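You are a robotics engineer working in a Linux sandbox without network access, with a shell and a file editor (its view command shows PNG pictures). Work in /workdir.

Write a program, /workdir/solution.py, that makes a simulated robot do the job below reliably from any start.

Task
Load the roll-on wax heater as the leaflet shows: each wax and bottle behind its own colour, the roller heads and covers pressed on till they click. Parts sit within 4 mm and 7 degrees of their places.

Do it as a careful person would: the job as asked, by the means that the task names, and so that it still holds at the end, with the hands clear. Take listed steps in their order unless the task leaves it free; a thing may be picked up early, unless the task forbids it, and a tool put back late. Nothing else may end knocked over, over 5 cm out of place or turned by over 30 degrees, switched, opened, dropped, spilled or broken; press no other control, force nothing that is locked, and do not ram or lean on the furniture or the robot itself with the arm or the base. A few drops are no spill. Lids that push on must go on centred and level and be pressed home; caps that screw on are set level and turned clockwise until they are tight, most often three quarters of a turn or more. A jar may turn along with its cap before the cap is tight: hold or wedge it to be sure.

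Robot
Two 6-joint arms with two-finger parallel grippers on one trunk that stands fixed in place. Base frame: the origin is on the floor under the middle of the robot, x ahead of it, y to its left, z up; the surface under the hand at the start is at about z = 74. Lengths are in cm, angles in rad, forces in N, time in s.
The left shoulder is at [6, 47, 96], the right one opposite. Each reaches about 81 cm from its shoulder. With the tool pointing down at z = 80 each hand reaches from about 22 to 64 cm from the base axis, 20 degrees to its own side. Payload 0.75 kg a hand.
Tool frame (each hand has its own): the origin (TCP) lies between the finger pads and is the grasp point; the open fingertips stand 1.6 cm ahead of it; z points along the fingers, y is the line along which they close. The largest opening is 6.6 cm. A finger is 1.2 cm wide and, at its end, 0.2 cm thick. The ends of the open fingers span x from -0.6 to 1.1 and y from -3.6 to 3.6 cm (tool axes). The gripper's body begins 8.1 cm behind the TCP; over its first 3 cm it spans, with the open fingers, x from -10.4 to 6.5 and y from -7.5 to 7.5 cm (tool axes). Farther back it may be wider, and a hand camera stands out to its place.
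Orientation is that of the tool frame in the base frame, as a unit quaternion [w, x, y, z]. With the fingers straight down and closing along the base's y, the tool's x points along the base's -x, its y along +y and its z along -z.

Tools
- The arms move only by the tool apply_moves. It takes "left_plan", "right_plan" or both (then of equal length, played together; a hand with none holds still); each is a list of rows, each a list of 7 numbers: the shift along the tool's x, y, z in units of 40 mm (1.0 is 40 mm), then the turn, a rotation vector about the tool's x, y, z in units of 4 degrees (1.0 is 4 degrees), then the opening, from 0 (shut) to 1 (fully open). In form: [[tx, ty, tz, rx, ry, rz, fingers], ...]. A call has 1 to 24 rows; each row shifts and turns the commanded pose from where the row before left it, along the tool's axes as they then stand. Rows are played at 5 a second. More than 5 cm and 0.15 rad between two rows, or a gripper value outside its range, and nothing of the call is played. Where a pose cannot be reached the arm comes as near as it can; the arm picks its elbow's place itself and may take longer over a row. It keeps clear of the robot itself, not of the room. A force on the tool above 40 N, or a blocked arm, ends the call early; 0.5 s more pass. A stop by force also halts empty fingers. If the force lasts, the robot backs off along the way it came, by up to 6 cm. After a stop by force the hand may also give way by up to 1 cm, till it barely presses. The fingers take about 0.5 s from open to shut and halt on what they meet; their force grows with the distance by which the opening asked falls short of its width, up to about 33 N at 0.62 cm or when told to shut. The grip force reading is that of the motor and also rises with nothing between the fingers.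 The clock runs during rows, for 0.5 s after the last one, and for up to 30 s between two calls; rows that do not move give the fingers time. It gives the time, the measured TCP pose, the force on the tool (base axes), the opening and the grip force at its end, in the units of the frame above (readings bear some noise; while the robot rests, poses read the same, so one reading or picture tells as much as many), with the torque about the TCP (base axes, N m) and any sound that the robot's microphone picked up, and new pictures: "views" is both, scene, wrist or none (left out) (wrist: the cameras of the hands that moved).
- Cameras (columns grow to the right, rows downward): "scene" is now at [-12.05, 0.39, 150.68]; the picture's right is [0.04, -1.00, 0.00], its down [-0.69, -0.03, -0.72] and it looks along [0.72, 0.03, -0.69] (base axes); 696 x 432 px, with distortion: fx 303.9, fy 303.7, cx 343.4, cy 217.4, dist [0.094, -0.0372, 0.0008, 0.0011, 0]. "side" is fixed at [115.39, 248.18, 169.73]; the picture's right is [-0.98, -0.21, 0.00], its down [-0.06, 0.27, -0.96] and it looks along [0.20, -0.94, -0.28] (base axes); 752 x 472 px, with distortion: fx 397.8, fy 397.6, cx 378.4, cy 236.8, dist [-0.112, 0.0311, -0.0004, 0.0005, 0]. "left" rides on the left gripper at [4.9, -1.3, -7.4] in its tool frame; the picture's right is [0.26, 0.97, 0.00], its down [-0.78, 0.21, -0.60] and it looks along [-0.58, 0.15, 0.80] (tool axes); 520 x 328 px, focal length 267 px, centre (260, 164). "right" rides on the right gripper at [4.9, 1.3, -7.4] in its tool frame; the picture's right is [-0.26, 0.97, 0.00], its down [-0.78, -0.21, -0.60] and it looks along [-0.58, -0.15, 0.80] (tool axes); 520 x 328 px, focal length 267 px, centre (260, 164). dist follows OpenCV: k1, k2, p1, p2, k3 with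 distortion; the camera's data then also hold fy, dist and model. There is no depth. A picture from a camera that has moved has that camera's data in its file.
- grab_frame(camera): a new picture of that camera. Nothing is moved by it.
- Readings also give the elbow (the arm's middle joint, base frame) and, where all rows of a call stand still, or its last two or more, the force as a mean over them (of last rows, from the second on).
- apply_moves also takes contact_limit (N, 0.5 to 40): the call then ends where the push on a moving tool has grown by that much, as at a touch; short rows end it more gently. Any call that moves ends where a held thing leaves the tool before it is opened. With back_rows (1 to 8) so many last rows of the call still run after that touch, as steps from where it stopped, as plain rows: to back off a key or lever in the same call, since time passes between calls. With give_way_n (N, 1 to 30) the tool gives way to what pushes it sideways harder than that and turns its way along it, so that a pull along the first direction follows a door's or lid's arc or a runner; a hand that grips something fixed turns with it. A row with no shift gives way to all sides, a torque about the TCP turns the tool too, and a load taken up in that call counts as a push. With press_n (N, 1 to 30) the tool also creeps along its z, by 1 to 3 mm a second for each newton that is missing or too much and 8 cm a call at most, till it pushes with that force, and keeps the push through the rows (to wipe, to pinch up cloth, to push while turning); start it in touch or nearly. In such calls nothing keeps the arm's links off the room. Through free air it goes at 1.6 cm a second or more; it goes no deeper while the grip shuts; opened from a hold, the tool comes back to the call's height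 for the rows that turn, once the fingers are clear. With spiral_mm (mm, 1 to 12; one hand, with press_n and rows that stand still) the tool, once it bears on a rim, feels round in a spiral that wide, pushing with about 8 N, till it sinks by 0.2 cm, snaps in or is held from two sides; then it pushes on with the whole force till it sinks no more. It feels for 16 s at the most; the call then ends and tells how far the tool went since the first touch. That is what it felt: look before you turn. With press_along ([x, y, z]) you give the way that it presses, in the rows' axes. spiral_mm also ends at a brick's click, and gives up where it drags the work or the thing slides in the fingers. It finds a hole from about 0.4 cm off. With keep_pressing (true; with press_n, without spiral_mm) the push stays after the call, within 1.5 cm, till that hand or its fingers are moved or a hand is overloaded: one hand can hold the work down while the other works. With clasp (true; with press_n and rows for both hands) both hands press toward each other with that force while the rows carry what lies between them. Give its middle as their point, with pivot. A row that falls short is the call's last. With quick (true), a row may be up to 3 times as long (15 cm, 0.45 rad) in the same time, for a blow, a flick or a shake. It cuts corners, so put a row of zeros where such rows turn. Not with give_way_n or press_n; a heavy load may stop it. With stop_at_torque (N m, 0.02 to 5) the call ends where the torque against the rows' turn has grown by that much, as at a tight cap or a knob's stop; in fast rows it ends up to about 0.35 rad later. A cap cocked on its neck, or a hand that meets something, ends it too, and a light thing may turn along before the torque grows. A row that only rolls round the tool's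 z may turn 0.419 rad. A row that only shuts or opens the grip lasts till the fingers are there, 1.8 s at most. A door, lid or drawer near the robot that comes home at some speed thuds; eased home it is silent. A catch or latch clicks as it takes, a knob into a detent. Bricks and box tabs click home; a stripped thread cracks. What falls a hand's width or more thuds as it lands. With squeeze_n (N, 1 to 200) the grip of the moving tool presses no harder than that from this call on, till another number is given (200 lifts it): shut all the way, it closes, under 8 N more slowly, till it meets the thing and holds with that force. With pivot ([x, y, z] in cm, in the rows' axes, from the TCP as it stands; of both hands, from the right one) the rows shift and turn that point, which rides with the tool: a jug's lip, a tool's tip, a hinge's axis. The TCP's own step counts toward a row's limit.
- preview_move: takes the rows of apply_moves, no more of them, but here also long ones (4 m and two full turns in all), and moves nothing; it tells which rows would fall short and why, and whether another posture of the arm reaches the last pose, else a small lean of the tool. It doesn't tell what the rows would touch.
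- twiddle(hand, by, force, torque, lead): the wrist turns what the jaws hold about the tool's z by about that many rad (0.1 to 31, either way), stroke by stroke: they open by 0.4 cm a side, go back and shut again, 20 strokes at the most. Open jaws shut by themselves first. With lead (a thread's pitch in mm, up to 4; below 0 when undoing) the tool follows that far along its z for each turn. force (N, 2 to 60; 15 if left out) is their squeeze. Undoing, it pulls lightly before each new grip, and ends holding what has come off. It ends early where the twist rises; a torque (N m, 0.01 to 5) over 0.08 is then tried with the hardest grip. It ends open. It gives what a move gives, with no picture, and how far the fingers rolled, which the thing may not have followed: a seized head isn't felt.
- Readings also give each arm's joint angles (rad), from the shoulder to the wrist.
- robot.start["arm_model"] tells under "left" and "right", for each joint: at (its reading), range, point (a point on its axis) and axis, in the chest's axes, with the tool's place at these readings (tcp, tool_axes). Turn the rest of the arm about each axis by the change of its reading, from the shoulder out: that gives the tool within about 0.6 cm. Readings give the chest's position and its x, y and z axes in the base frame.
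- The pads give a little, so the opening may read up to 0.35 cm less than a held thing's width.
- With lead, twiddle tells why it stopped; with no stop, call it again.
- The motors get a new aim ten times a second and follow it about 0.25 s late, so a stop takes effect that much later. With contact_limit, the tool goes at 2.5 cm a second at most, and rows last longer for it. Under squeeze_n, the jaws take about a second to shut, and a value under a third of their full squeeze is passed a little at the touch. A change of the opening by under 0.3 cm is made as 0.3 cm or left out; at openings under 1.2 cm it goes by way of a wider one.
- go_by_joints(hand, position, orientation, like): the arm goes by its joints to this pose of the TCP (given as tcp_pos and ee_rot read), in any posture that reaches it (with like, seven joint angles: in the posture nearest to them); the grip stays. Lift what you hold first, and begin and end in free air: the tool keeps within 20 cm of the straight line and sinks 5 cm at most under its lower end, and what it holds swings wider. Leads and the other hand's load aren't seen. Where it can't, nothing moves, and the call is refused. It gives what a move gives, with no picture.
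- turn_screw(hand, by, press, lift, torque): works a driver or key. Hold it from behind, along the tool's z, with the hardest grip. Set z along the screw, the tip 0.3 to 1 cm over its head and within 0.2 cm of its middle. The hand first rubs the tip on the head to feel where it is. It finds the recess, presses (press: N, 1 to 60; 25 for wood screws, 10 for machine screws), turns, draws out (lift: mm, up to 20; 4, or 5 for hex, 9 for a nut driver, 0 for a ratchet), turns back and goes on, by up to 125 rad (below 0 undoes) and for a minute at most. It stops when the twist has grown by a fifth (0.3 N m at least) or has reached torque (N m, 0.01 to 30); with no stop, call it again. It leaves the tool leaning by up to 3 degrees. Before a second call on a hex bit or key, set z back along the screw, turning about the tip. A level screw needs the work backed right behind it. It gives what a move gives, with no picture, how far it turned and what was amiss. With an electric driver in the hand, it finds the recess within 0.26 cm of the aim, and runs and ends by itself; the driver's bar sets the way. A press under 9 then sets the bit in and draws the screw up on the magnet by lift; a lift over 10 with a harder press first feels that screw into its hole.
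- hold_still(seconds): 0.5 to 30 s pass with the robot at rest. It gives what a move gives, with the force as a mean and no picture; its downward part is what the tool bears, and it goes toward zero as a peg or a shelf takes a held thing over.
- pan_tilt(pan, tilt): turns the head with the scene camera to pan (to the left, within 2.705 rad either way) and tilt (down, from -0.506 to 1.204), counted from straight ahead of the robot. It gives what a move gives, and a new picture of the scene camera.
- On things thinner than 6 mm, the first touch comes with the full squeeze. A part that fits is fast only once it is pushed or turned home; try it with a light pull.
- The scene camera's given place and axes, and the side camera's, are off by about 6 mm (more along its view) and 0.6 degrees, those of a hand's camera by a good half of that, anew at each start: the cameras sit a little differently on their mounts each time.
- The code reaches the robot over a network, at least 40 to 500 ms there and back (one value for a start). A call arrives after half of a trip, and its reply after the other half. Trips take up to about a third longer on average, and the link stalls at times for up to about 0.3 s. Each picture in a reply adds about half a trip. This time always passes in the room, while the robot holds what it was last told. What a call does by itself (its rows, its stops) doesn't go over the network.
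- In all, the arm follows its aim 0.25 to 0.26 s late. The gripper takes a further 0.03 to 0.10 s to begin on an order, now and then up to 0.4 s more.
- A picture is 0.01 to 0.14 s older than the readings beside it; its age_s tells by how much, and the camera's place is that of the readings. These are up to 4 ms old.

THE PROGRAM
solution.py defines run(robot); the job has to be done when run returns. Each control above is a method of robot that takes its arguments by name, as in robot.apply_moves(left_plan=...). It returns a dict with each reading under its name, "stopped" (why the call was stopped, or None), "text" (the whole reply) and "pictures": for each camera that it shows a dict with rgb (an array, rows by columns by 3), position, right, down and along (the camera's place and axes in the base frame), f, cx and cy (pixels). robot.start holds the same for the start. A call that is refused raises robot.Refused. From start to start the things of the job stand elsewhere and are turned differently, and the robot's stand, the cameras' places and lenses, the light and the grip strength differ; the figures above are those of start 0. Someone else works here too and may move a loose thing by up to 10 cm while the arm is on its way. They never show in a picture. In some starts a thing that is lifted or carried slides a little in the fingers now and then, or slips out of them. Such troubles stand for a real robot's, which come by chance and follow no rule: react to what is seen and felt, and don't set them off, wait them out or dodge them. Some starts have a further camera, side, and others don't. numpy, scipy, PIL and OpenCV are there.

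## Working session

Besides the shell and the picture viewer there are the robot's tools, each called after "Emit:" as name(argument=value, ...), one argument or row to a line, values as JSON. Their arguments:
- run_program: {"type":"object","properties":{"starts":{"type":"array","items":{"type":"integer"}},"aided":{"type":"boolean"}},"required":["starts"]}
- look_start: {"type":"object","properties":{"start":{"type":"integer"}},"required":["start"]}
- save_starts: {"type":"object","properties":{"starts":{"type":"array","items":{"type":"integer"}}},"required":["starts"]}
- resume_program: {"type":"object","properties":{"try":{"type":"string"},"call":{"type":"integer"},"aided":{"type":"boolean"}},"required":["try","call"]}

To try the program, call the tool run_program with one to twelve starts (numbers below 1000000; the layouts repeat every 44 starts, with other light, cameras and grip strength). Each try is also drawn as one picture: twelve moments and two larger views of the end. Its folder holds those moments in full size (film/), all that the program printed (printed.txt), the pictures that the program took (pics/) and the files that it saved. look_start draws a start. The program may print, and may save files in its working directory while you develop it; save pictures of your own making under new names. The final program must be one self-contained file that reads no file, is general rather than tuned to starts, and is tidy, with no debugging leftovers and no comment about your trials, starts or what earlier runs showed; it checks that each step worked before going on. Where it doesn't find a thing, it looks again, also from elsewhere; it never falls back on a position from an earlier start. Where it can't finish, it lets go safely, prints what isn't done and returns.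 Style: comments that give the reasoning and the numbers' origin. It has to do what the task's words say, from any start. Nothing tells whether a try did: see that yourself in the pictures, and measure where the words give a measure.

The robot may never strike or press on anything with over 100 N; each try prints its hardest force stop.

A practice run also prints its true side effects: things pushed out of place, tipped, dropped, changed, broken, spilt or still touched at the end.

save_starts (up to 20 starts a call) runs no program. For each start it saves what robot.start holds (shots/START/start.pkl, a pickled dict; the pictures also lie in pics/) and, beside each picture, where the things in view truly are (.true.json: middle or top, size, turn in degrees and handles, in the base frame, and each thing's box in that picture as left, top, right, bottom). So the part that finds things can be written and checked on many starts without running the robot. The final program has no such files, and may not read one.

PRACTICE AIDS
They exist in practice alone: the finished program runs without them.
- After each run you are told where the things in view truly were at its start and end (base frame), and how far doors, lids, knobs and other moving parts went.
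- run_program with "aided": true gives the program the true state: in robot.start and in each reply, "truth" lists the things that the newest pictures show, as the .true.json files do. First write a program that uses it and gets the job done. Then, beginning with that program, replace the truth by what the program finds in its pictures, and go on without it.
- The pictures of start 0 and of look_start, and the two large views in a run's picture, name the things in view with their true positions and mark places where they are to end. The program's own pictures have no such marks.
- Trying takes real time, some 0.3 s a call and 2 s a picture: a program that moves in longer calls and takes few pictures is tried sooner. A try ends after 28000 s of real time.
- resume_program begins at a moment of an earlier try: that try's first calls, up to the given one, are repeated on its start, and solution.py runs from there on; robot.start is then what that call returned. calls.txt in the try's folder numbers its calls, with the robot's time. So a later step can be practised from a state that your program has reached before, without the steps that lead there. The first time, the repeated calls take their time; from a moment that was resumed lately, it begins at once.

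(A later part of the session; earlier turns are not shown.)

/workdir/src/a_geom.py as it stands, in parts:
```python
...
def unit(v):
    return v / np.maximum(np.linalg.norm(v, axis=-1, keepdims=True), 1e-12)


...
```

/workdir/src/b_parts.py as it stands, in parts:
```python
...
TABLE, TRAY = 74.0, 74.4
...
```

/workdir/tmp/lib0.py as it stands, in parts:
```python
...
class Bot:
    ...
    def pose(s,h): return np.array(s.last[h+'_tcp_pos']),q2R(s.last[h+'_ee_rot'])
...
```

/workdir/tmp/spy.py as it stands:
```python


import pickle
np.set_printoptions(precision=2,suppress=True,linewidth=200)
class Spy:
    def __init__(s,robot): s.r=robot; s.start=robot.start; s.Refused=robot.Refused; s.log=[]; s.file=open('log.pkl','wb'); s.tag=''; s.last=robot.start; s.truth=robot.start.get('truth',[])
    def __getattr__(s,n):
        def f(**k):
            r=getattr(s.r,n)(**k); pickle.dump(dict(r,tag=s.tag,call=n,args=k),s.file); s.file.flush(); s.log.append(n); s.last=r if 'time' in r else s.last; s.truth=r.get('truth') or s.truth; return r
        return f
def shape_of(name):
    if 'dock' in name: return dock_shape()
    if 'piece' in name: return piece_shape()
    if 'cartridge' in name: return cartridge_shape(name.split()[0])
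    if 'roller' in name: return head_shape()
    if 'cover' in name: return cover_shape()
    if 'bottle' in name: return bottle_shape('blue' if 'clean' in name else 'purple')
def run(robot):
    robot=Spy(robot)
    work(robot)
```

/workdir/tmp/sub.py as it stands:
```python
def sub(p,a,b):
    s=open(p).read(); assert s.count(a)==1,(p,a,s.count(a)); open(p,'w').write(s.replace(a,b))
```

```bash
cd /workdir && cat build.sh && ls src && cat src/h_dock.py
```

```text
#!/bin/bash
# usage: build.sh extra files...
cd /workdir; cat src/a_geom.py src/b_shapes.py src/b_parts.py src/c_view.py src/c_seek.py src/[d-j]_*.py "$@" > solution.py; python3 -m py_compile solution.py
a_geom.py
b_parts.py
b_shapes.py
c_seek.py
c_view.py
d_arm.py
e_eye.py
f_table.py
g_survey.py
h_dock.py
h_take.py
i_load.py
j_job.py


class Docker(Surveyor):
    """Brings the dock to where both arms reach all of it from above, its labels toward the robot."""
    HOME = standing(28, 0, TABLE, -90)

    def dock_way(self, straight):
        """Poses 2 cm or 8 degrees apart: `straight` cm toward the robot, on to the middle between
        the trays' near ends, where there is room to turn, round, and home."""
        here = self.dock.pose
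        x, y = here.p[:2]
        stops = [(x, y, here.yaw)]
        yaw = here.yaw + wrap(self.HOME.yaw - here.yaw)
        if x > 32:
            stops += [(max(x - straight, min(41, x)), y, here.yaw), (min(41, x), self.aisle, here.yaw),
                      (min(41, x), self.aisle, yaw), (28, self.aisle, yaw)]
        stops = np.array(stops + [(*self.HOME.p[:2], yaw)])
        way = [here]
        for a, b in zip(stops, stops[1:]):
            count = int(np.linalg.norm((b - a) / (2, 2, 8)) + 0.9)
            way += [standing(*stop[:2], TABLE, stop[2]) for stop in np.linspace(a, b, count + 1)[1:]]
        return way

    def dock_plan(self, hands):
        """The grip on a socket that leaves the least of the way: (hand, grip, poses), or None.

        Turning the dock by an outer socket would pry the fingers open, so those only tow it."""
        options = []
        for straight, hand, wax, yaw, tilt, tip in itertools.product(
                (0, 9), hands, WAXES, (0, 180), (0, -12, 12, -24, 24, -35, 35), (0, -8, 8)):
            grip = Pose((*SOCKETS[wax], RIM + 0.2 + 0.006 * abs(tilt)),
                        turn(EZ, yaw) @ turn(EX, tip) @ turn(EY, tilt) @ DOWN)
            # Tilted far toward its long side, the gripper would come down on the dock.
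            if grip.R[2, 0] > 0.45 or not hand.reaches(self.dock.pose * grip, 5):
                continue
            way, poses = self.dock_way(straight), []
            for pose in way:
                tool = pose * grip
                if not hand.reaches(tool, 5) or gap(hand.bodies(tool), [*self.loose, self.PLINTH], 1.5) < 1.5 \
                        or poses and np.abs(hand.joints(tool) - hand.joints(poses[-1] * grip)).max() > 0.6 \
                        or wax != "rose" and (len(poses) > 6 or abs(wrap(pose.yaw - way[0].yaw)) > 1):
                    break
                poses.append(pose)
            if len(poses) > min(2, len(way) - 1):
                cost = len(way) - len(poses) + 0.05 * abs(tilt) + 0.4 * abs(tip) + 0.3 * straight + 2 * (wax != "rose")
                options.append((cost, hand, grip, poses))
        return min(options, key=lambda o: o[0])[1:] if options else None

    def hook_plan(self):
        """How to draw a dock that is too far for a grip 9 cm nearer: (hand, tool in its frame, shift).

        Shut fingertips go 1.4 cm deep into a ring or socket; so the tool is free to lean for reach."""
        way = 9 * unit((41, self.aisle, TABLE) - self.dock.pose.p)
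        for tilt, at, hand in itertools.product(range(0, 50, 4), [*SOCKETS.values(), *RINGS.values()], self.hands):
            point = self.dock.pose.carry((*at, RIM - 1.4))
            R = turn(EZ, hand.facing(point)) @ turn(EY, -tilt) @ DOWN
            tool = Pose(point - R @ (0.35, 0, 1.7), R)
            if all(hand.reaches(pose, 5) and gap(hand.bodies(pose), [*self.loose, self.PLINTH], 1.5) == 1.5
                   for pose in (tool.shifted(5 * EZ), tool, tool.shifted(way))):
                return hand, self.dock.pose.inverse() * tool, way
        raise Trouble("the dock is out of reach")

    def sight_dock(self, hand, reply):
        """Whether this hand's picture shows the dock where it is thought to be; refines both."""
        view = hand.view(reply)
        if lock(view, self.loaded, self.loose, reach=3.5) < 0.5:
            return False
        seen = Body(self.dock.shape, self.dock.pose, sigmas(0.05, 1.0, 1.2, 0.03))
        fit([view], [seen], self.things(self.dock), (1.6, 1, 0.8))
        self.move_load(seen.pose)
        hand.learn(view)
        return True

    def locate_dock(self):
        """The head camera places the dock to a centimetre; a hand above it does so to 3 mm."""
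        for hand in (hand for hand in self.hands if not hand.held):
            self.park(self.other(hand))
            hand.fingers = 1
            above = self.dock.pose * Pose((-11 * hand.side, 0, RIM + 4), turn(EZ, 90 - 90 * hand.side) @ DOWN)
            if self.sight_dock(hand, self.travel(hand, self.raised(hand, above, 3), views="wrist")):
                return
        raise Trouble("the hands do not see the dock")

    def slide_dock(self):
        """The dock is heavier than a hand's payload, so it is slid, with a part of its weight lifted."""
        for _ in range(8):
            miss = self.HOME.twist_from(self.dock.pose)
            if np.linalg.norm(miss[3:5]) < 2 and abs(miss[2]) < np.radians(6):
                return self.locate_dock()
            plan = self.dock_plan(self.hands)
            hand, grip, way = plan or self.hook_plan()
            self.park(self.other(hand))
            with self.reported("sliding the dock"):
                self.hover(hand, grip, 10, 3)
                if plan:
                    self.drag_dock(*self.dock_plan([hand]) or plan)
                else:
                    self.hook_dock(hand, grip, way)
            self.find_dock()
        raise Trouble("the dock could not be brought within reach")

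    def hover(self, hand, grip, height, room):
        """Looks at the dock from this high above a grip on it."""
        above = self.raised(hand, (self.dock.pose * grip).shifted(height * EZ), room)
        if not self.sight_dock(hand, self.travel(hand, above, views="wrist")):
            raise Trouble("the dock is not where it was")

    def hook_dock(self, hand, grip, way):
        self.hover(hand, grip, 4.5, 2)
        tool = hand.pulled_in(self.dock.pose * grip)
        try:
            hand.fingers = 0
            hand.steady(hand.pulled_in(tool.shifted(3 * EZ)))
            hand.go(tool, tool.shifted(way), tool.shifted(0.9 * way), stride=0.8)
        finally:
            hand.go(hand.pulled_in(hand.pose.shifted(7 * EZ)), stride=1.5)
            hand.grip(WIDEST)

    def drag_dock(self, hand, grip, way):
        way = [way[0].inverse() * pose for pose in way]
        self.hover(hand, grip, 4.5, 2)
        # The socket is 4.92 cm across: the open fingers clear it by 8 mm a side.
        way = [self.dock.pose * pose for pose in way]
        hand.steady(hand.pulled_in((way[0] * grip).shifted(2.5 * EZ)))
        try:
            hand.go(way[0] * grip, stride=1.0)
            if hand.pose.p[2] > (way[0] * grip).p[2] + 0.9:
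                raise Trouble("a finger came down on the socket's rim")
            hand.grip(0, squeeze_n=200)
            if abs(hand.width - 4.9) > 0.45:
                raise Trouble("the fingers missed the dock's socket")
            # The closing fingers have squared the hand. A command 1.8 cm higher lifts some 10 N.
            grip = Pose(grip.p, (way[0].inverse() * hand.pose).R)
            way = way[:1] + list(itertools.takewhile(lambda pose: hand.reaches(pose * grip, -2), way[1:]))
            lift = 1.0 if grip.p[0] else 1.8
            hand.go(*[(pose * grip).shifted(lift * EZ) for pose in way], stride=1.5)
            hand.go(way[-1] * grip, stride=0.6)
        finally:
            hand.grip(WIDEST)
            left = hand.pose * grip.inverse()
            self.move_load(standing(*left.p[:2], TABLE, left.yaw))
            hand.go(hand.pulled_in(hand.pose.shifted(7 * EZ)))
```

```bash
cd /workdir && python3 - <<'E'
exec(open('tmp/sub.py').read())
sub('src/h_dock.py','''        Shut fingertips go 1.4 cm deep into a ring or socket; so the tool is free to lean for reach."""
        way = 9 * unit((41, self.aisle, TABLE) - self.dock.pose.p)
        for tilt, at, hand in itertools.product(range(0, 50, 4),''','''        Shut fingertips go 1.4 cm deep into a ring or socket, so the tool is free to lean for reach.
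        A lean of 24 degrees or more also keeps the gripper's long side off the leaflet behind."""
        way = 9 * unit((41, self.aisle, TABLE) - self.dock.pose.p)
        for tilt, at, hand in itertools.product(range(24, 50, 4),''')
E
cat tmp/u13.py; time python3 tmp/u13.py 0 25 | tail -60
```

```text
exec(open('/workdir/tmp/rp.py').read())
half=int(sys.argv[1]); rng=np.random.default_rng(half+int(sys.argv[3]) if len(sys.argv)>3 else half); N=int(sys.argv[2])
src=open('/workdir/tmp/dry.py').read()
cal=Hand.calibrate
def quick(h,p): h.mount=View(p,h.read,sigmas(1,1,1,1)).mount
Hand.calibrate=quick
n=0
while n<N:
    s=int(rng.integers(40)); st=pickle.load(open(f'/workdir/shots/{s}/start.pkl','rb')); T=truth_of(s); B=true_bodies(T)
    D=[b for b in B if 'dock' in b.name]
    if not D: continue
    W=Job(Dummy(st)); W.dock=D[0]; W.loose=[b for b in B if b is not D[0]]; W.aisle=D[0].pose.p[1]
    c=[b for b in W.loose if 'cover' in b.name]; h=[b for b in W.loose if 'roller' in b.name]
    if len(c)<3 or len(h)<3: continue
    W.aisle=np.mean([b.pose.p[1] for b in c+h])
    a=rng.uniform(-100,100); d=rng.uniform(6,10); W.dock.pose=W.dock.pose.shifted(turn(EZ,a)@(d,0,0))
    if gap([W.dock],W.loose,3.5)<3.5: continue
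    n+=1; out=[f2(W.dock.pose.p[:2])+'%.0f'%W.dock.pose.yaw]
    for i in range(8):
        miss=W.HOME.twist_from(W.dock.pose)
        if np.linalg.norm(miss[3:5]) < 2 and abs(miss[2]) < np.radians(6): out.append('OK'); break
        plan=W.dock_plan(W.hands)
        if plan: W.dock.pose=plan[2][-1]; out.append('g%s%d'%(plan[0].name[0],plan[1].p[0])); continue
        try: hand,grip,way=W.hook_plan()
        except Trouble: out.append('FAIL'); break
        P=W.dock.pose; g0=9
        for k in range(20):
            r=(P.carry(grip.carry((0.35,0,1.7)))-P.p)[:2]; c2=10.5**2; rp=np.array([-r[1],r[0]])
            F=np.linalg.solve(np.eye(2)+np.outer(rp,rp)/c2,way[:2]*0.9/20)
            P=standing(*(P.p[:2]+F),TABLE,P.yaw+np.degrees(rp@F/c2)); g0=min(g0,gap([Body(W.dock.shape,P)],W.loose,9))
        W.dock.pose=P; out.append('HOOK%s%d t%.0f gap%.1f'%(hand.name[0],grip.p[0],180-grip.lean,g0))
    else: out.append('LOOP')
    print(s,' '.join(out),flush=True)
34 [56.18 12.66]-42 gl0 OK
25 [53.62 -5.59]164 gr0 OK
25 [63.01 6.84]164 gl8 gl0 gr0 OK
36 [63.73 1.28]126 gl8 gl0 gr0 OK
32 [49.89 1.70]-163 gr8 gl0 OK
7 [56.99 3.65]-165 gr8 gr0 OK
16 [56.03 -4.69]-62 gl-8 gl0 OK
15 [58.16 9.29]46 HOOKl-8 t24 gap9.0 gl0 OK
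33 [60.65 2.03]-90 HOOKl-14 t24 gap5.5 gl-8 gl0 OK
15 [60.85 3.63]46 HOOKr-8 t28 gap8.8 gr-8 gl0 OK
12 [51.71 0.42]-21 gl0 OK
22 [56.49 -0.36]130 gl8 gl0 gl0 OK
35 [49.91 -8.76]161 gr0 OK
16 [59.64 -3.80]-62 gl-8 gl-8 gl0 OK
22 [59.15 2.12]130 gl8 gl0 gl0 OK
22 [53.25 -1.83]130 gl8 gl0 OK
16 [60.71 5.69]-62 gl-8 gl0 OK
36 [58.97 -8.67]126 gl8 gl8 gr0 OK
26 [58.02 11.09]-71 gl0 OK
20 [52.12 0.24]160 gl0 gr0 OK
25 [54.57 11.60]164 gl0 gr0 OK
33 [62.72 4.43]-90 HOOKl-8 t28 gap6.2 gl-8 gl0 OK
11 [63.40 13.34]-30 gl-8 gl0 OK
29 [51.10 -5.29]142 gr0 gl0 OK
9 [55.67 -4.30]155 gl8 gl0 OK
real	0m40.605s
user	0m40.716s
sys	0m0.086s
```

```bash
cd /workdir && diff <(cat src_bak_0810/h_dock.py) src/h_dock.py; cat src/j_job.py
```

```text
25c25
<         """The hand and the grip on a socket that leave the least of the way: (hand, grip, poses).
---
>         """The grip on a socket that leaves the least of the way: (hand, grip, poses), or None.
47,49c47,62
<         if not options:
<             raise Trouble("the dock is out of reach")
<         return min(options, key=lambda o: o[0])[1:]
---
>         return min(options, key=lambda o: o[0])[1:] if options else None
> 
>     def hook_plan(self):
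>         """How to draw a dock that is too far for a grip 9 cm nearer: (hand, tool in its frame, shift).
> 
>         Shut fingertips go 1.4 cm deep into a ring or socket, so the tool is free to lean for reach.
>         A lean of 24 degrees or more also keeps the gripper's long side off the leaflet behind."""
>         way = 9 * unit((41, self.aisle, TABLE) - self.dock.pose.p)
>         for tilt, at, hand in itertools.product(range(24, 50, 4), [*SOCKETS.values(), *RINGS.values()], self.hands):
>             point = self.dock.pose.carry((*at, RIM - 1.4))
>             R = turn(EZ, hand.facing(point)) @ turn(EY, -tilt) @ DOWN
>             tool = Pose(point - R @ (0.35, 0, 1.7), R)
>             if all(hand.reaches(pose, 5) and gap(hand.bodies(pose), [*self.loose, self.PLINTH], 1.5) == 1.5
>                    for pose in (tool.shifted(5 * EZ), tool, tool.shifted(way))):
>                 return hand, self.dock.pose.inverse() * tool, way
>         raise Trouble("the dock is out of reach")
78c91,92
<             hand, grip, _ = self.dock_plan(self.hands)
---
>             plan = self.dock_plan(self.hands)
>             hand, grip, way = plan or self.hook_plan()
80d93
<             above = self.raised(hand, (self.dock.pose * grip).shifted(10 * EZ), 3)
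82,83c95,99
<                 if self.sight_dock(hand, self.travel(hand, above, views="wrist")):
<                     self.drag_dock(hand)
---
>                 self.hover(hand, grip, 10, 3)
>                 if plan:
>                     self.drag_dock(*self.dock_plan([hand]) or plan)
>                 else:
>                     self.hook_dock(hand, grip, way)
87,90c103,105
<     def drag_dock(self, hand):
<         _, grip, way = self.dock_plan([hand])
<         way = [way[0].inverse() * pose for pose in way]
<         above = self.raised(hand, (self.dock.pose * grip).shifted(4.5 * EZ), 2.0)
---
>     def hover(self, hand, grip, height, room):
>         """Looks at the dock from this high above a grip on it."""
>         above = self.raised(hand, (self.dock.pose * grip).shifted(height * EZ), room)
92c107,122
<             return
---
>             raise Trouble("the dock is not where it was")
> 
>     def hook_dock(self, hand, grip, way):
>         self.hover(hand, grip, 4.5, 2)
>         tool = hand.pulled_in(self.dock.pose * grip)
>         try:
>             hand.fingers = 0
>             hand.steady(hand.pulled_in(tool.shifted(3 * EZ)))
>             hand.go(tool, tool.shifted(way), tool.shifted(0.9 * way), stride=0.8)
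>         finally:
>             hand.go(hand.pulled_in(hand.pose.shifted(7 * EZ)), stride=1.5)
>             hand.grip(WIDEST)
> 
>     def drag_dock(self, hand, grip, way):
>         way = [way[0].inverse() * pose for pose in way]
>         self.hover(hand, grip, 4.5, 2)


class Job(Loader):
    """Works through the leaflet, and begins a step afresh when it goes wrong."""

    def withdraw(self, hand, seat):
        """Gets a hand clear, straight up, and takes note if it has lost its part."""
        part = hand.held
        if part and not hand.grips and hand.fingers == 0:
            hand.grip(0)
            if 1 < hand.width < hand.across:
                # It has slid down in the fingers, which now have it by its narrower top end.
                tips = hand.hold.inverse().carry((0.35, 0, 1.7))[2]
                hand.across, hand.hold = hand.width, hand.hold * Pose((tips - part.shape.blocks[0, 5]) * EZ)
        if part and not hand.grips:
            hand.held, part.pose = None, hand.pose * hand.hold
            if seat and np.linalg.norm((part.pose.p - self.place_of(seat).p)[:2]) < 1 and seat.hand is hand:
                seat.part, part.pose = part, Pose(self.place_of(seat).p, part.pose.R)
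            else:
                part.pose, part.astray = standing(*part.pose.p[:2], TABLE, part.pose.yaw), True
                self.loose.append(part)
        if not hand.held and hand.fingers < 1:
            hand.grip(min(hand.width + 1.8, WIDEST))
        if self.room(hand, hand.pose, ()) < 2.5:
            hand.go(self.raised(hand, hand.pose, 3), stride=1.5)

    def regroup(self, seat, attempt):
        """Clears the hands. Where trouble lasts, finds the dock anew and gives up the present grip."""
        for hand in self.hands:
            self.withdraw(hand, seat)
        if attempt > 1:
            self.find_dock()
            if any(seat.part for seat in self.seats) or any(hand.held for hand in self.hands):
                self.locate_dock()
            else:
                self.slide_dock()
        for hand in self.hands:
            if hand.held and (attempt % 2 or hand.held.shape is not seat.kind.shape or (hand.pose * hand.hold).lean > 45):
                self.set_down(hand)

    def fill(self, seat):
        """Gets a seat filled in seven tries at the most, and leaves both hands empty."""
        for attempt in range(7):
            with self.reported(seat.name):
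                if attempt or any(hand.held for hand in self.hands):
                    self.regroup(seat, attempt)
                if not seat.part:
                    hand = next((hand for hand in self.hands if hand.held), None) or self.take(seat)
                    if hand is None:
                        return print(f"{seat.name}: no such part is in sight and within reach")
                    self.put(hand, seat)
                return self.secure(seat)
        self.let_go(seat)

    def let_go(self, seat=None):
        for hand in self.hands:
            with self.reported(f"letting go with the {hand.name} hand"):
                self.withdraw(hand, seat)
                if hand.held:
                    self.set_down(hand)

    def prepare(self):
        """Finds everything, and brings the dock within reach. Gives whether that worked."""
        for _ in range(3):
            with self.reported("dock"):
                self.let_go()
                self.find_dock()
                if not self.loose:
                    self.survey()
                self.slide_dock()
                return True
        return False


def run(robot):
    job = Job(robot)
    if job.prepare():
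        # A part that was hemmed in may be free once the others are gone, hence a second round.
        for seat in 2 * job.seats:
            if not seat.done and (seat.after is None or seat.after.done):
                job.fill(seat)
    job.let_go()
    for hand in job.hands:
        with job.reported(f"clearing the {hand.name} hand"):
            job.park(hand)
    left = [seat.name for seat in job.seats if not seat.done]
    print("Not done: " + ", ".join(left) + "." if left else "The wax heater is loaded.")
```

```bash
cd /workdir && echo 'NSEATS=0; STOP=False' > tmp/x5.py; ./build.sh tmp/spy.py tmp/dbg.py tmp/x5.py; wc solution.py; cat tmp/dbg.py | head -80; cat tmp/w.sh
```

```text
  2623  16766 137432 solution.py


import time
LOG=open('debug.txt','w')
def say(*a): print(*a,file=LOG,flush=True)
def f2(v): return '['+' '.join('%.2f'%x for x in np.ravel(v))+']'
def tw(t): return 'r'+f2(np.degrees(t[:3]))+' p'+f2(t[3:])
def truth_rel(W,part,goalp=None):
    T=W.robot.truth
    if not T: return ''
    d=[t for t in T if 'dock' in t['name']]
    c=[t for t in T if shape_of(t['name']) and np.allclose(shape_of(t['name']).size,part.shape.size)]
    if not d or not c: return ''
    t=min(c,key=lambda t:np.linalg.norm(t['centre']-part.middle)); D=standing(*d[0]['centre'][:2],TABLE,d[0]['yaw'])
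    return 'true mid %s yaw %.0f tilt %.0f'%(f2(D.inverse().carry(t['centre'])),wrap(t['yaw']-d[0]['yaw'],180),t['tilt'])
def rel(W,b):
    P=W.dock.pose.inverse()*b.pose
    return 'mid %s foot %s yaw %.1f lean %.1f sup %.2f/%d'%(f2(P.carry((0,0,b.shape.size[2]/2))),f2(P.p),wrap(P.yaw,180),P.lean,b.support,b.shown)
def overlay(view,bodies,screens,sc=2):
    im=cv2.resize((255*(view.rgb[:,:,::-1]/255.)**.8).astype('u1'),None,fx=sc,fy=sc,interpolation=cv2.INTER_CUBIC)
    for b in bodies:
        t=Trace(view,b,[*bodies,*screens])
        if not len(t): continue
        t.search(3); w=t.misfit(.7)[2]
        for p,a,k in zip(t.pixels,t.along,w):
            p=(p+.5)*sc-.5
            cv2.line(im,tuple(((p-a*1.5)*8).astype(int)),tuple(((p+a*1.5)*8).astype(int)),(0,255,255) if k>.5 else (0,0,255),1,cv2.LINE_AA,3)
    return im[::-1,::-1]
def wrapm(cls,name):
    def deco(f):
        old=getattr(cls,name); setattr(cls,name,lambda *a,**k:f(old,*a,**k)); return f
    return deco
@wrapm(Loader,'measure')
def _(old,W,views,part,screens,*a,**k):
    if SINGLE and len(views)>1:
        for v in views:
            keep=[(b,b.pose) for b in W.loaded]; b=Body(part.shape,part.pose,part.spread); b.prior=part.prior
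            if part in W.loaded: continue
            old(W,[copy.copy(v)],b,screens,*a,**k); say('      single',rel(W,b))
            for x,p in keep: x.pose=p
    before=part.pose
    r=old(W,views,part,screens,*a,**k)
    say(f'   #{len(W.robot.log)} v{len(views)}',rel(W,part),truth_rel(W,part),'| chg',tw(part.pose.twist_from(before)))
    bodies=list({id(x):x for x in [part,*W.loaded]}.values())
    cv2.imwrite('m%04d.jpg'%len(W.robot.log),np.hstack([overlay(v,bodies,screens) for v in views]))
    P=lambda p:(p.p,p.R)
    (lambda x:0)((len(W.robot.log),[(v.rgb,P(v.frame),P(v.mount),v.focal,v.centre,np.packbits(v.free)) for v in views],[(b.shape.size,b.shape.spots[:1],P(b.pose)) for b in bodies],[(b.shape.size,b.shape.blocks,P(b.pose)) for b in screens]))
    return r
@wrapm(Surveyor,'confirm')
def _(old,W,hand,reply,part):
    b=part.pose
    try: old(W,hand,reply,part)
    except Trouble: say(f'  #{len(W.robot.log)} confirm False',[(f2(x.middle),x is part) for x in W.loose if x.astray]); raise
    say(f'  #{len(W.robot.log)} confirm True',tw(part.pose.twist_from(b)),'err',f2(hand.error[0]),f2(np.degrees(rotvec(hand.error[1]))))
def near_truth(W,part):
    c=[t for t in W.robot.truth if shape_of(t['name']) and np.allclose(shape_of(t['name']).size,part.shape.size)]
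    if not c: return ''
    t=min(c,key=lambda t:np.linalg.norm(t['centre']-part.middle)); return 'true %s tilt %s yaw %s'%(t['centre'],t['tilt'],t['yaw'])
@wrapm(Taker,'seize')
def _(old,W,part,grip,plan):
    t=part.pose*grip.tool
    say(f'  #{len(W.robot.log)} seize',plan.func.__name__,grip.hand.name,f2(part.middle),'lean %.0f tool tilt %.0f w %.1f/%.1f'%(part.pose.lean,180-t.lean,grip.width,grip.opening),near_truth(W,part))
    return old(W,part,grip,plan)
@wrapm(Taker,'set_down')
def _(old,W,hand):
    part=hand.held; old(W,hand); say(f'  #{len(W.robot.log)} set down',f2(part.middle),'lean %.0f'%part.pose.lean)
@wrapm(Surveyor,'inspect')
def _(old,W,guess,stray):
    n=len(W.robot.log); r=old(W,guess,stray)
    say(f'  #{n}-{len(W.robot.log)} inspect',f2(guess.middle),'lean %.0f sc %.2f ->'%(guess.pose.lean,guess.score),r and f2(r.middle)+' lean %.0f sup %.2f'%(r.pose.lean,r.support),near_truth(W,r or guess)); return r
_examine=examine; KEPT=[0]
def examine(views,shape,place,screens):
    P=lambda p:(p.p,p.R); KEPT[0]+=1
    pickle.dump(([(v.rgb,P(v.frame),P(v.prior),P(v.mount),v.spread,v.focal,v.centre,v.free) for v in views],shape.size,shape.spots[:1],place,[(b.shape.size,b.shape.spots[:1],P(b.pose)) for b in screens],TRUTH()),open('ex%02d.pkl'%KEPT[0],'wb'))
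    r=_examine(views,shape,place,screens)
    cv2.imwrite('ex%02d.jpg'%KEPT[0],np.hstack([cv2.resize(v.rgb[::-1,::-1,::-1],None,fx=1,fy=1) for v in views])); return r
@wrapm(Arm,'play')
def _(old,h,*a,**k):
    try: r=old(h,*a,**k)
    except Trouble as e: say(f'  #{len(h.robot.log)} TROUBLE',e,h.robot.last['text'][:300].split('time:')[0]); raise
#!/bin/bash
# events only
grep -v " miss \| v[123] \|confirm True\|seize plan \|dock \[\|survey\|no longer\|it sank" runs/$1/debug.txt | cut -c1-${W:-165} | awk '{k=$0; gsub(/[-0-9.]+/,"",k); if(k==p && k ~ /SEAT/){next}; p=k; print}'
```

Emit:
run_program(
  starts=[41,15,22],
  aided=true,
)

```text
start 41: the program ran to its end; ended at 205 s after 50 calls; force stops 1, the hardest at 40 N; side effects: none; picture: runs/051_start41/film.png
truly, at the start (base frame, cm): wax heater dock middle [59.8, -8.0, 75.7], turned -92.0 degrees; wax hand piece middle [56.1, 31.7, 78.7], turned -94.0 degrees; honey wax cartridge middle [63.0, -44.0, 79.7], turned -85.0 degrees; wax hand piece middle [63.0, 31.7, 78.7], turned -91.0 degrees; rose wax cartridge middle [69.9, -44.0, 79.7], turned -89.0 degrees; wax hand piece middle [69.9, 31.7, 78.7], turned -88.0 degrees; aloe wax cartridge middle [56.1, -44.0, 79.7], turned -93.0 degrees; wax cleanser bottle middle [49.2, 32.0, 79.2], turned -100.0 degrees; wax oil bottle middle [49.2, -44.3, 79.2], turned -80.0 degrees; roller head middle [49.2, -33.3, 75.8], turned -95.0 degrees; heater cover middle [49.2, 21.0, 77.4], turned -86.0 degrees; roller head middle [56.1, -33.3, 75.8], turned -89.0 degrees; heater cover middle [56.1, 21.0, 77.4], turned -91.0 degrees; roller head middle [63.0, -33.3, 75.8], turned -83.0 degrees; heater cover middle [63.0, 21.0, 77.4],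 turned -96.0 degrees; heater tray middle [59.5, 26.5, 74.6], turned -90.0 degrees
truly, at the end (base frame, cm): wax heater dock middle [28.6, -1.4, 75.7], turned -90.0 degrees; wax hand piece middle [56.1, 31.7, 78.7], turned -94.0 degrees; honey wax cartridge middle [62.9, -44.3, 79.7], turned -84.0 degrees; wax hand piece middle [63.0, 31.7, 78.7], turned -91.0 degrees; rose wax cartridge middle [69.8, -44.1, 79.7], turned -88.0 degrees; wax hand piece middle [69.9, 31.7, 78.7], turned -88.0 degrees; aloe wax cartridge middle [56.0, -44.4, 79.7], turned -92.0 degrees; wax cleanser bottle middle [49.2, 32.0, 79.2], turned -100.0 degrees; wax oil bottle middle [49.1, -44.9, 79.2], turned -79.0 degrees; roller head middle [48.8, -34.0, 75.8], turned -93.0 degrees; heater cover middle [49.2, 21.0, 77.4], turned -86.0 degrees; roller head middle [55.7, -33.8, 75.8], turned -87.0 degrees; heater cover middle [56.1, 21.0, 77.4], turned -91.0 degrees; roller head middle [62.6, -33.6, 75.8], turned -81.0 degrees; heater cover middle [63.0, 21.0, 77.4], turned -96.0 degrees
sliding the dock: the right arm: stopped in row 4 (right hand): the force on the tool passed its limit at 40 N (the readings are from after the stop)
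not done: [] rss MB 545

start 15: the program ran to its end; ended at 147 s after 34 calls; force stops 0; side effects: none; picture: runs/051_start15/film.png
truly, at the start (base frame, cm): wax heater dock middle [51.3, 4.1, 75.7], turned 46.0 degrees; wax hand piece middle [45.9, 41.7, 78.7], turned -90.0 degrees; honey wax cartridge middle [58.0, -34.0, 79.7], turned -85.0 degrees; wax hand piece middle [52.8, 42.1, 78.7], turned -87.0 degrees; rose wax cartridge middle [64.9, -34.0, 79.7], turned -89.0 degrees; wax hand piece middle [59.7, 42.6, 78.7], turned -84.0 degrees; aloe wax cartridge middle [51.1, -34.0, 79.7], turned -93.0 degrees; wax cleanser bottle middle [39.0, 41.6, 79.2], turned -96.0 degrees; wax oil bottle middle [44.2, -34.3, 79.2], turned -80.0 degrees; roller head middle [44.2, -23.3, 75.8], turned -95.0 degrees; heater cover middle [39.7, 30.6, 77.4], turned -82.0 degrees; roller head middle [51.1, -23.3, 75.8], turned -89.0 degrees; heater cover middle [46.6, 31.0, 77.4], turned -87.0 degrees; roller head middle [58.0, -23.3, 75.8], turned -83.0 degrees; heater cover middle [53.5, 31.5, 77.4], turned -92.0 degrees; heater tray middle [49.7, 36.7, 74.6], turned -86.0 degrees
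truly, at the end (base frame, cm): wax heater dock middle [28.1, -0.5, 75.7], turned -91.0 degrees; wax hand piece middle [45.9, 41.7, 78.7], turned -90.0 degrees; honey wax cartridge middle [58.0, -34.0, 79.7], turned -85.0 degrees; wax hand piece middle [52.8, 42.1, 78.7], turned -87.0 degrees; rose wax cartridge middle [64.9, -34.0, 79.7], turned -89.0 degrees; wax hand piece middle [59.7, 42.6, 78.7], turned -84.0 degrees; aloe wax cartridge middle [51.1, -34.0, 79.7], turned -93.0 degrees; wax cleanser bottle middle [39.0, 41.6, 79.2], turned -96.0 degrees; wax oil bottle middle [44.2, -34.3, 79.2], turned -80.0 degrees; roller head middle [44.2, -23.3, 75.8], turned -95.0 degrees; heater cover middle [39.7, 30.6, 77.4], turned -82.0 degrees; roller head middle [51.1, -23.3, 75.8], turned -89.0 degrees; heater cover middle [46.6, 31.0, 77.4], turned -87.0 degrees; roller head middle [58.0, -23.3, 75.8], turned -83.0 degrees; heater cover middle [53.5, 31.5, 77.4], turned -92.0 degrees; heater tray middle [49.7, 36.7, 74.6], turned -86.0 degrees
sliding the dock: the dock is not where it was
not done: [] rss MB 363

start 22: the program ran to its end; ended at 114 s after 29 calls; force stops 0; side effects: none; picture: runs/051_start22/film.png
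truly, at the start (base frame, cm): wax heater dock middle [50.1, 3.7, 75.7], turned 130.0 degrees; wax hand piece middle [51.1, 41.7, 78.7], turned -94.0 degrees; honey wax cartridge middle [55.7, -34.1, 79.7], turned -91.0 degrees; wax hand piece middle [58.0, 41.7, 78.7], turned -91.0 degrees; rose wax cartridge middle [62.5, -34.9, 79.7], turned -95.0 degrees; wax hand piece middle [64.9, 41.7, 78.7], turned -88.0 degrees; aloe wax cartridge middle [48.8, -33.3, 79.7], turned -99.0 degrees; wax cleanser bottle middle [44.2, 42.0, 79.2], turned -100.0 degrees; wax oil bottle middle [41.9, -32.9, 79.2], turned -86.0 degrees; roller head middle [43.1, -21.9, 75.8], turned -101.0 degrees; heater cover middle [44.2, 31.0, 77.4], turned -86.0 degrees; roller head middle [50.0, -22.7, 75.8], turned -95.0 degrees; heater cover middle [51.1, 31.0, 77.4], turned -91.0 degrees; roller head middle [56.8, -23.5, 75.8], turned -89.0 degrees; heater cover middle [58.0, 31.0, 77.4], turned -96.0 degrees; heater tray middle [54.5, 36.5, 74.6], turned -90.0 degrees
truly, at the end (base frame, cm): wax heater dock middle [28.2, 0.0, 75.7], turned -91.0 degrees; wax hand piece middle [51.1, 41.7, 78.7], turned -94.0 degrees; honey wax cartridge middle [55.7, -34.1, 79.7], turned -91.0 degrees; wax hand piece middle [58.0, 41.7, 78.7], turned -91.0 degrees; rose wax cartridge middle [62.5, -34.9, 79.7], turned -95.0 degrees; wax hand piece middle [64.9, 41.7, 78.7], turned -88.0 degrees; aloe wax cartridge middle [48.8, -33.3, 79.7], turned -99.0 degrees; wax cleanser bottle middle [44.2, 42.0, 79.2], turned -100.0 degrees; wax oil bottle middle [41.9, -32.9, 79.2], turned -86.0 degrees; roller head middle [43.1, -21.9, 75.8], turned -101.0 degrees; heater cover middle [44.2, 31.0,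 77.4], turned -86.0 degrees; roller head middle [50.0, -22.7, 75.8], turned -95.0 degrees; heater cover middle [51.1, 31.0, 77.4], turned -91.0 degrees; roller head middle [56.8, -23.5, 75.8], turned -89.0 degrees; heater cover middle [58.0, 31.0, 77.4], turned -96.0 degrees; heater tray middle [54.5, 36.5, 74.6], turned -90.0 degrees
not done: [] rss MB 370
```

```bash
cd /workdir && cat runs/051_start41/debug.txt | cut -c1-250; cat runs/051_start41/calls.txt | cut -c1-200; ls runs/051_start41 runs/051_start41/film
```

```text
#3 dock [59.25 -8.78 74.00] -93.3 [([59.8, -8.0, 75.7], -92.0)]
#23 survey [('[63.18 30.73]', 0.84), ('[62.65 -44.02]', 0.83), ('[69.39 -44.46]', 0.83), ('[56.16 31.02]', 0.83), ('[49.23 32.01]', 0.82), ('[48.93 -44.10]', 0.82), ('[55.81 -43.91]', 0.82), ('[48.95 20.55]', 0.81), ('[56.48 19.94]', 0.8), ('[70.93 2
#35 dock [51.03 -9.48 74.00] -105.2 [([51.5, -8.7, 75.7], -104.0)]
  #44 TROUBLE the right arm: stopped in row 4 (right hand): the force on the tool passed its limit at 40 N (the readings are from after the stop) 
!!! sliding the dock: the right arm: stopped in row 4 (right hand): the force on the tool passed its limit at 40 N (the readings are from after the stop)
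#48 dock [28.33 -1.89 74.00] -90.8 [([28.6, -1.4, 75.7], -90.0)]
1 4.3 s apply_moves
2 6.8 s apply_moves
3 8.1 s pan_tilt
4 16.9 s apply_moves
5 24.7 s apply_moves
6 30.0 s apply_moves
7 36.2 s apply_moves
8 42.8 s apply_moves
9 47.0 s apply_moves
10 50.5 s apply_moves
11 54.9 s apply_moves
12 63.5 s apply_moves
13 69.4 s apply_moves
14 73.5 s apply_moves
15 79.3 s apply_moves
16 86.2 s apply_moves
17 91.0 s apply_moves
18 96.4 s apply_moves
19 100.6 s apply_moves
20 104.5 s apply_moves
21 111.8 s apply_moves
22 117.2 s apply_moves
23 122.0 s apply_moves
24 127.0 s apply_moves
25 129.0 s apply_moves
26 130.9 s apply_moves
27 133.8 s apply_moves
28 135.3 s apply_moves
29 136.8 s apply_moves
30 140.5 s apply_moves
31 142.2 s apply_moves
32 143.7 s apply_moves
33 145.1 s apply_moves
34 149.5 s apply_moves
35 150.7 s pan_tilt
36 160.4 s apply_moves
37 163.4 s apply_moves
38 165.6 s apply_moves
39 168.4 s apply_moves
40 169.9 s apply_moves
41 171.4 s apply_moves
42 176.9 s apply_moves
43 181.0 s apply_moves
44 183.0 s apply_moves
45 184.4 s apply_moves
46 185.9 s apply_moves
47 190.7 s apply_moves
48 191.9 s pan_tilt
49 200.6 s apply_moves
50 205.3 s apply_moves
runs/051_start41:
calls.txt
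debug.txt
film
film.png
log.pkl
pics
printed.txt
solution.py

runs/051_start41/film:
00_0s.png
01_8s.png
02_30s.png
03_43s.png
04_69s.png
05_86s.png
06_112s.png
07_129s.png
08_151s.png
09_170s.png
10_192s.png
11_205s.png
```

View /workdir/runs/051_start41/film.png

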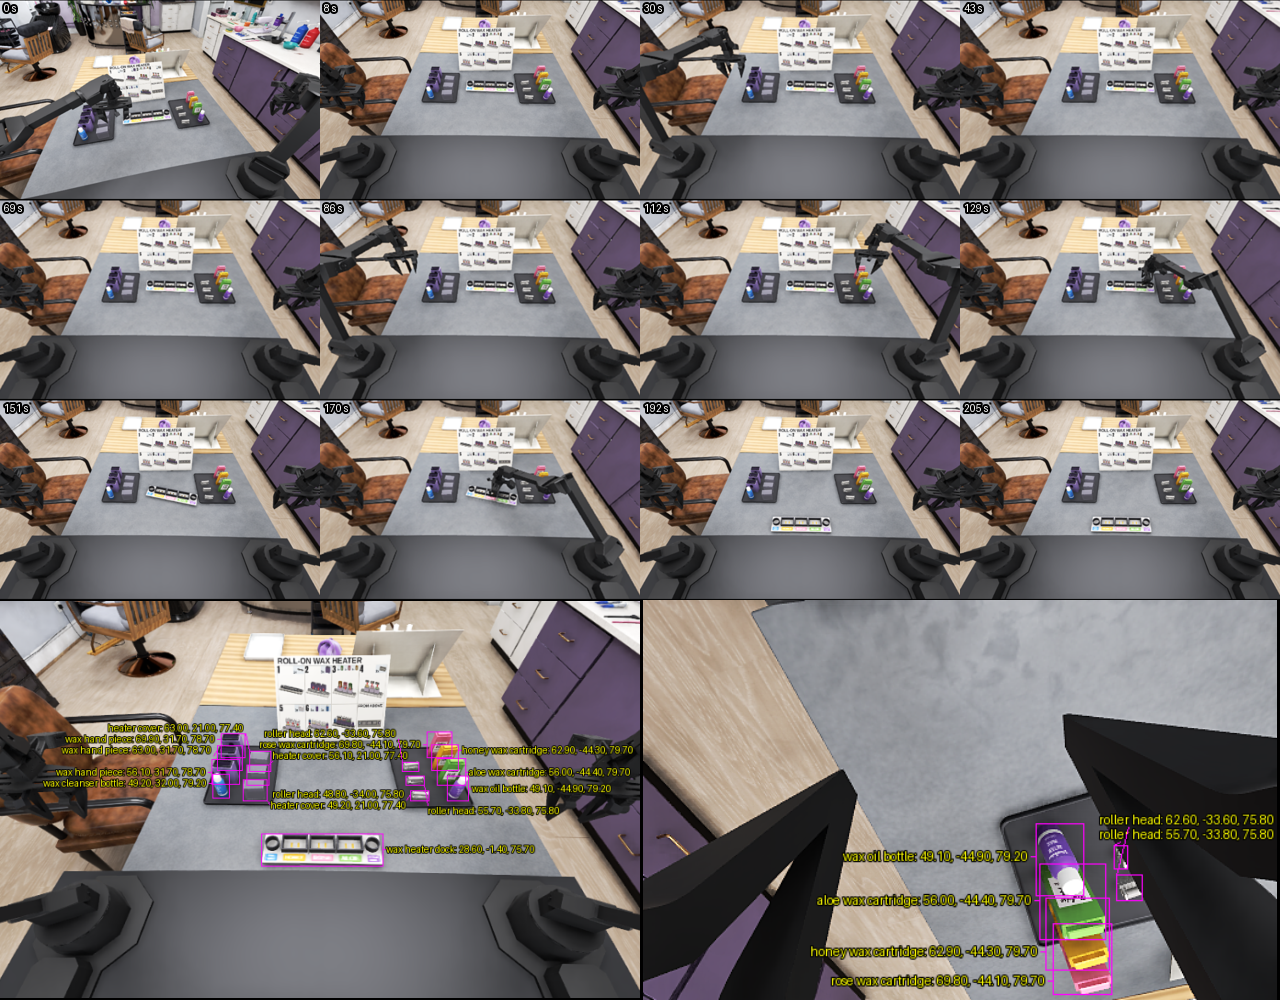

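```bash
cd /workdir && cat tmp/t94.py; python3 tmp/t94.py 051_start41 22 49 | cut -c1-260
```

```text
exec(open('/workdir/tmp/rp.py').read())
run=sys.argv[1]; log=load_log(run)
st=pickle.load(open('/workdir/shots/0/start.pkl','rb')); H={n:Hand(Dummy(st),n) for n in ('left','right')}
for i in range(int(sys.argv[2]),int(sys.argv[3])):
    r=log[i]
    if 'time' not in r or r['call']!='apply_moves': print(i+1,r['call']); continue
    h='left' if 'left_plan' in r['args'] else 'right'
    p=tool(r,h); rows=np.array(r['args'][h+'_plan'])
    print(i+1,h[0],len(rows),f2(p.p),'z',f2(p.R[:,2]),'q',np.round(np.degrees(np.delete(r[h+'_joint angles'],2))).astype(int),'F',r[h+'_force'],r[h+'_opening'],(r['stopped'] or '')[:50],list(r['pictures']),'| '+r['text'][:150].split('time:')[0].replace('\n',' ') if 'reach' in r['text'] else '')
23 r 10 [23.67 -51.97 100.22] z [0.01 -0.01 -1.00] q [-15 -33 131  -1  81 -15] F [1.7, 0.5, 1.1] 6.6  [] 
24 r 20 [59.60 -17.41 86.61] z [0.04 0.34 -0.94] q [ 23  54  43  18  74 111] F [-6.2, -3.5, 0.1] 6.6  ['right'] 
25 r 4 [60.12 -16.30 80.92] z [0.18 0.15 -0.97] q [ 29  57  46   3  64 118] F [1.4, -0.4, 1.7] 6.6  ['right'] 
26 r 5 [59.91 -16.11 78.74] z [0.17 0.16 -0.97] q [ 29  59  47   4  61 118] F [-5.1, -2.7, 1.5] 6.6  [] 
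27 r 11 [59.88 -15.90 79.53] z [0.18 0.18 -0.97] q [ 29  58  48   5  60 118] F [-5.2, -3.5, 0.7] 6.6  [] 
28 r 4 [60.15 -15.70 77.68] z [0.19 0.18 -0.97] q [ 29  60  48   5  58 117] F [-0.3, -0.1, 1.3] 6.6  [] 
29 r 3 [60.03 -15.66 77.55] z [0.18 0.18 -0.97] q [ 29  60  48   5  58 117] F [-3.2, -3.1, 4.1] 5.05  [] 
30 r 15 [49.98 -16.46 77.96] z [0.19 0.16 -0.97] q [ 34  41  84   3  40 127] F [9.1, 2.9, -6.7] 5.12  [] 
31 r 5 [49.99 -16.46 77.84] z [0.19 0.17 -0.97] q [ 34  41  85   3  39 127] F [0.7, -3.8, 6.0] 5.12  [] 
32 r 3 [49.56 -15.80 77.85] z [0.19 0.17 -0.97] q [ 35  41  85   3  39 125] F [0.8, -3.6, 2.2] 6.6  [] 
33 r 4 [49.64 -15.78 84.71] z [0.19 0.16 -0.97] q [ 35  34  82   2  49 126] F [1.1, 0.9, -2.6] 6.6  [] 
34 r 18 [24.15 -52.02 100.35] z [0.02 -0.02 -1.00] q [-15 -33 131  -1  81 -14] F [2.8, -1.2, 0.3] 6.6  [] 
35 pan_tilt
36 r 19 [51.74 -10.21 86.24] z [0.08 0.15 -0.99] q [ 37  48  54   4  70 139] F [-5.8, -3.3, 0.2] 6.6  ['right'] 
37 r 3 [51.99 -9.61 80.79] z [0.10 0.19 -0.98] q [ 37  51  58   6  60 138] F [1.1, 1.0, 1.1] 6.6  ['right'] 
38 r 6 [52.13 -9.12 78.71] z [0.09 0.17 -0.98] q [ 38  55  55   5  60 139] F [1.0, 0.8, 1.7] 6.6  [] 
39 r 11 [51.99 -8.52 79.62] z [0.09 0.18 -0.98] q [ 38  54  54   6  61 139] F [-1.0, -0.3, 0.4] 6.6  [] 
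40 r 4 [51.92 -8.42 77.51] z [0.09 0.19 -0.98] q [ 38  56  55   6  58 138] F [-0.4, 0.7, 1.7] 6.6  [] 
41 r 3 [51.98 -8.47 77.45] z [0.09 0.19 -0.98] q [ 38  56  55   6  58 138] F [2.1, 0.7, 7.8] 4.93  [] 
42 r 24 [37.45 -8.07 77.04] z [0.04 0.16 -0.99] q [ 49  39  89   6  43 134] F [7.6, 3.2, -3.6] 4.93  [] 
43 r 17 [28.85 -1.04 76.86] z [0.03 0.15 -0.99] q [ 63  41  85   3  45 148] F [-2.6, -5.8, -4.2] 4.93  [] 
44 r 4 [28.92 -0.91 76.85] z [0.03 0.15 -0.99] q [ 63  42  85   3  45 149] F [-2.7, -1.9, -0.9] 4.93 stopped in row 4 (right hand): the force on the to [] 
45 r 3 [28.74 -0.88 76.90] z [0.03 0.15 -0.99] q [ 63  42  85   3  45 149] F [-0.7, -1.4, -1.0] 6.6  [] 
46 r 4 [28.65 -1.00 83.70] z [0.02 0.14 -0.99] q [ 63  35  83   3  55 149] F [-0.7, 0.5, -1.8] 6.6  [] 
47 r 20 [23.72 -52.18 99.46] z [-0.01 0.03 -1.00] q [-18 -32 132   1  81 -18] F [-0.4, 0.5, -1.5] 6.6  [] 
48 pan_tilt
49 l 18 [28.59 8.98 82.82] z [-0.10 0.02 -0.99] q [ 57  30  92   5  61 -37] F [-2.8, 2.9, 0.7] 6.6  ['left'] 
```

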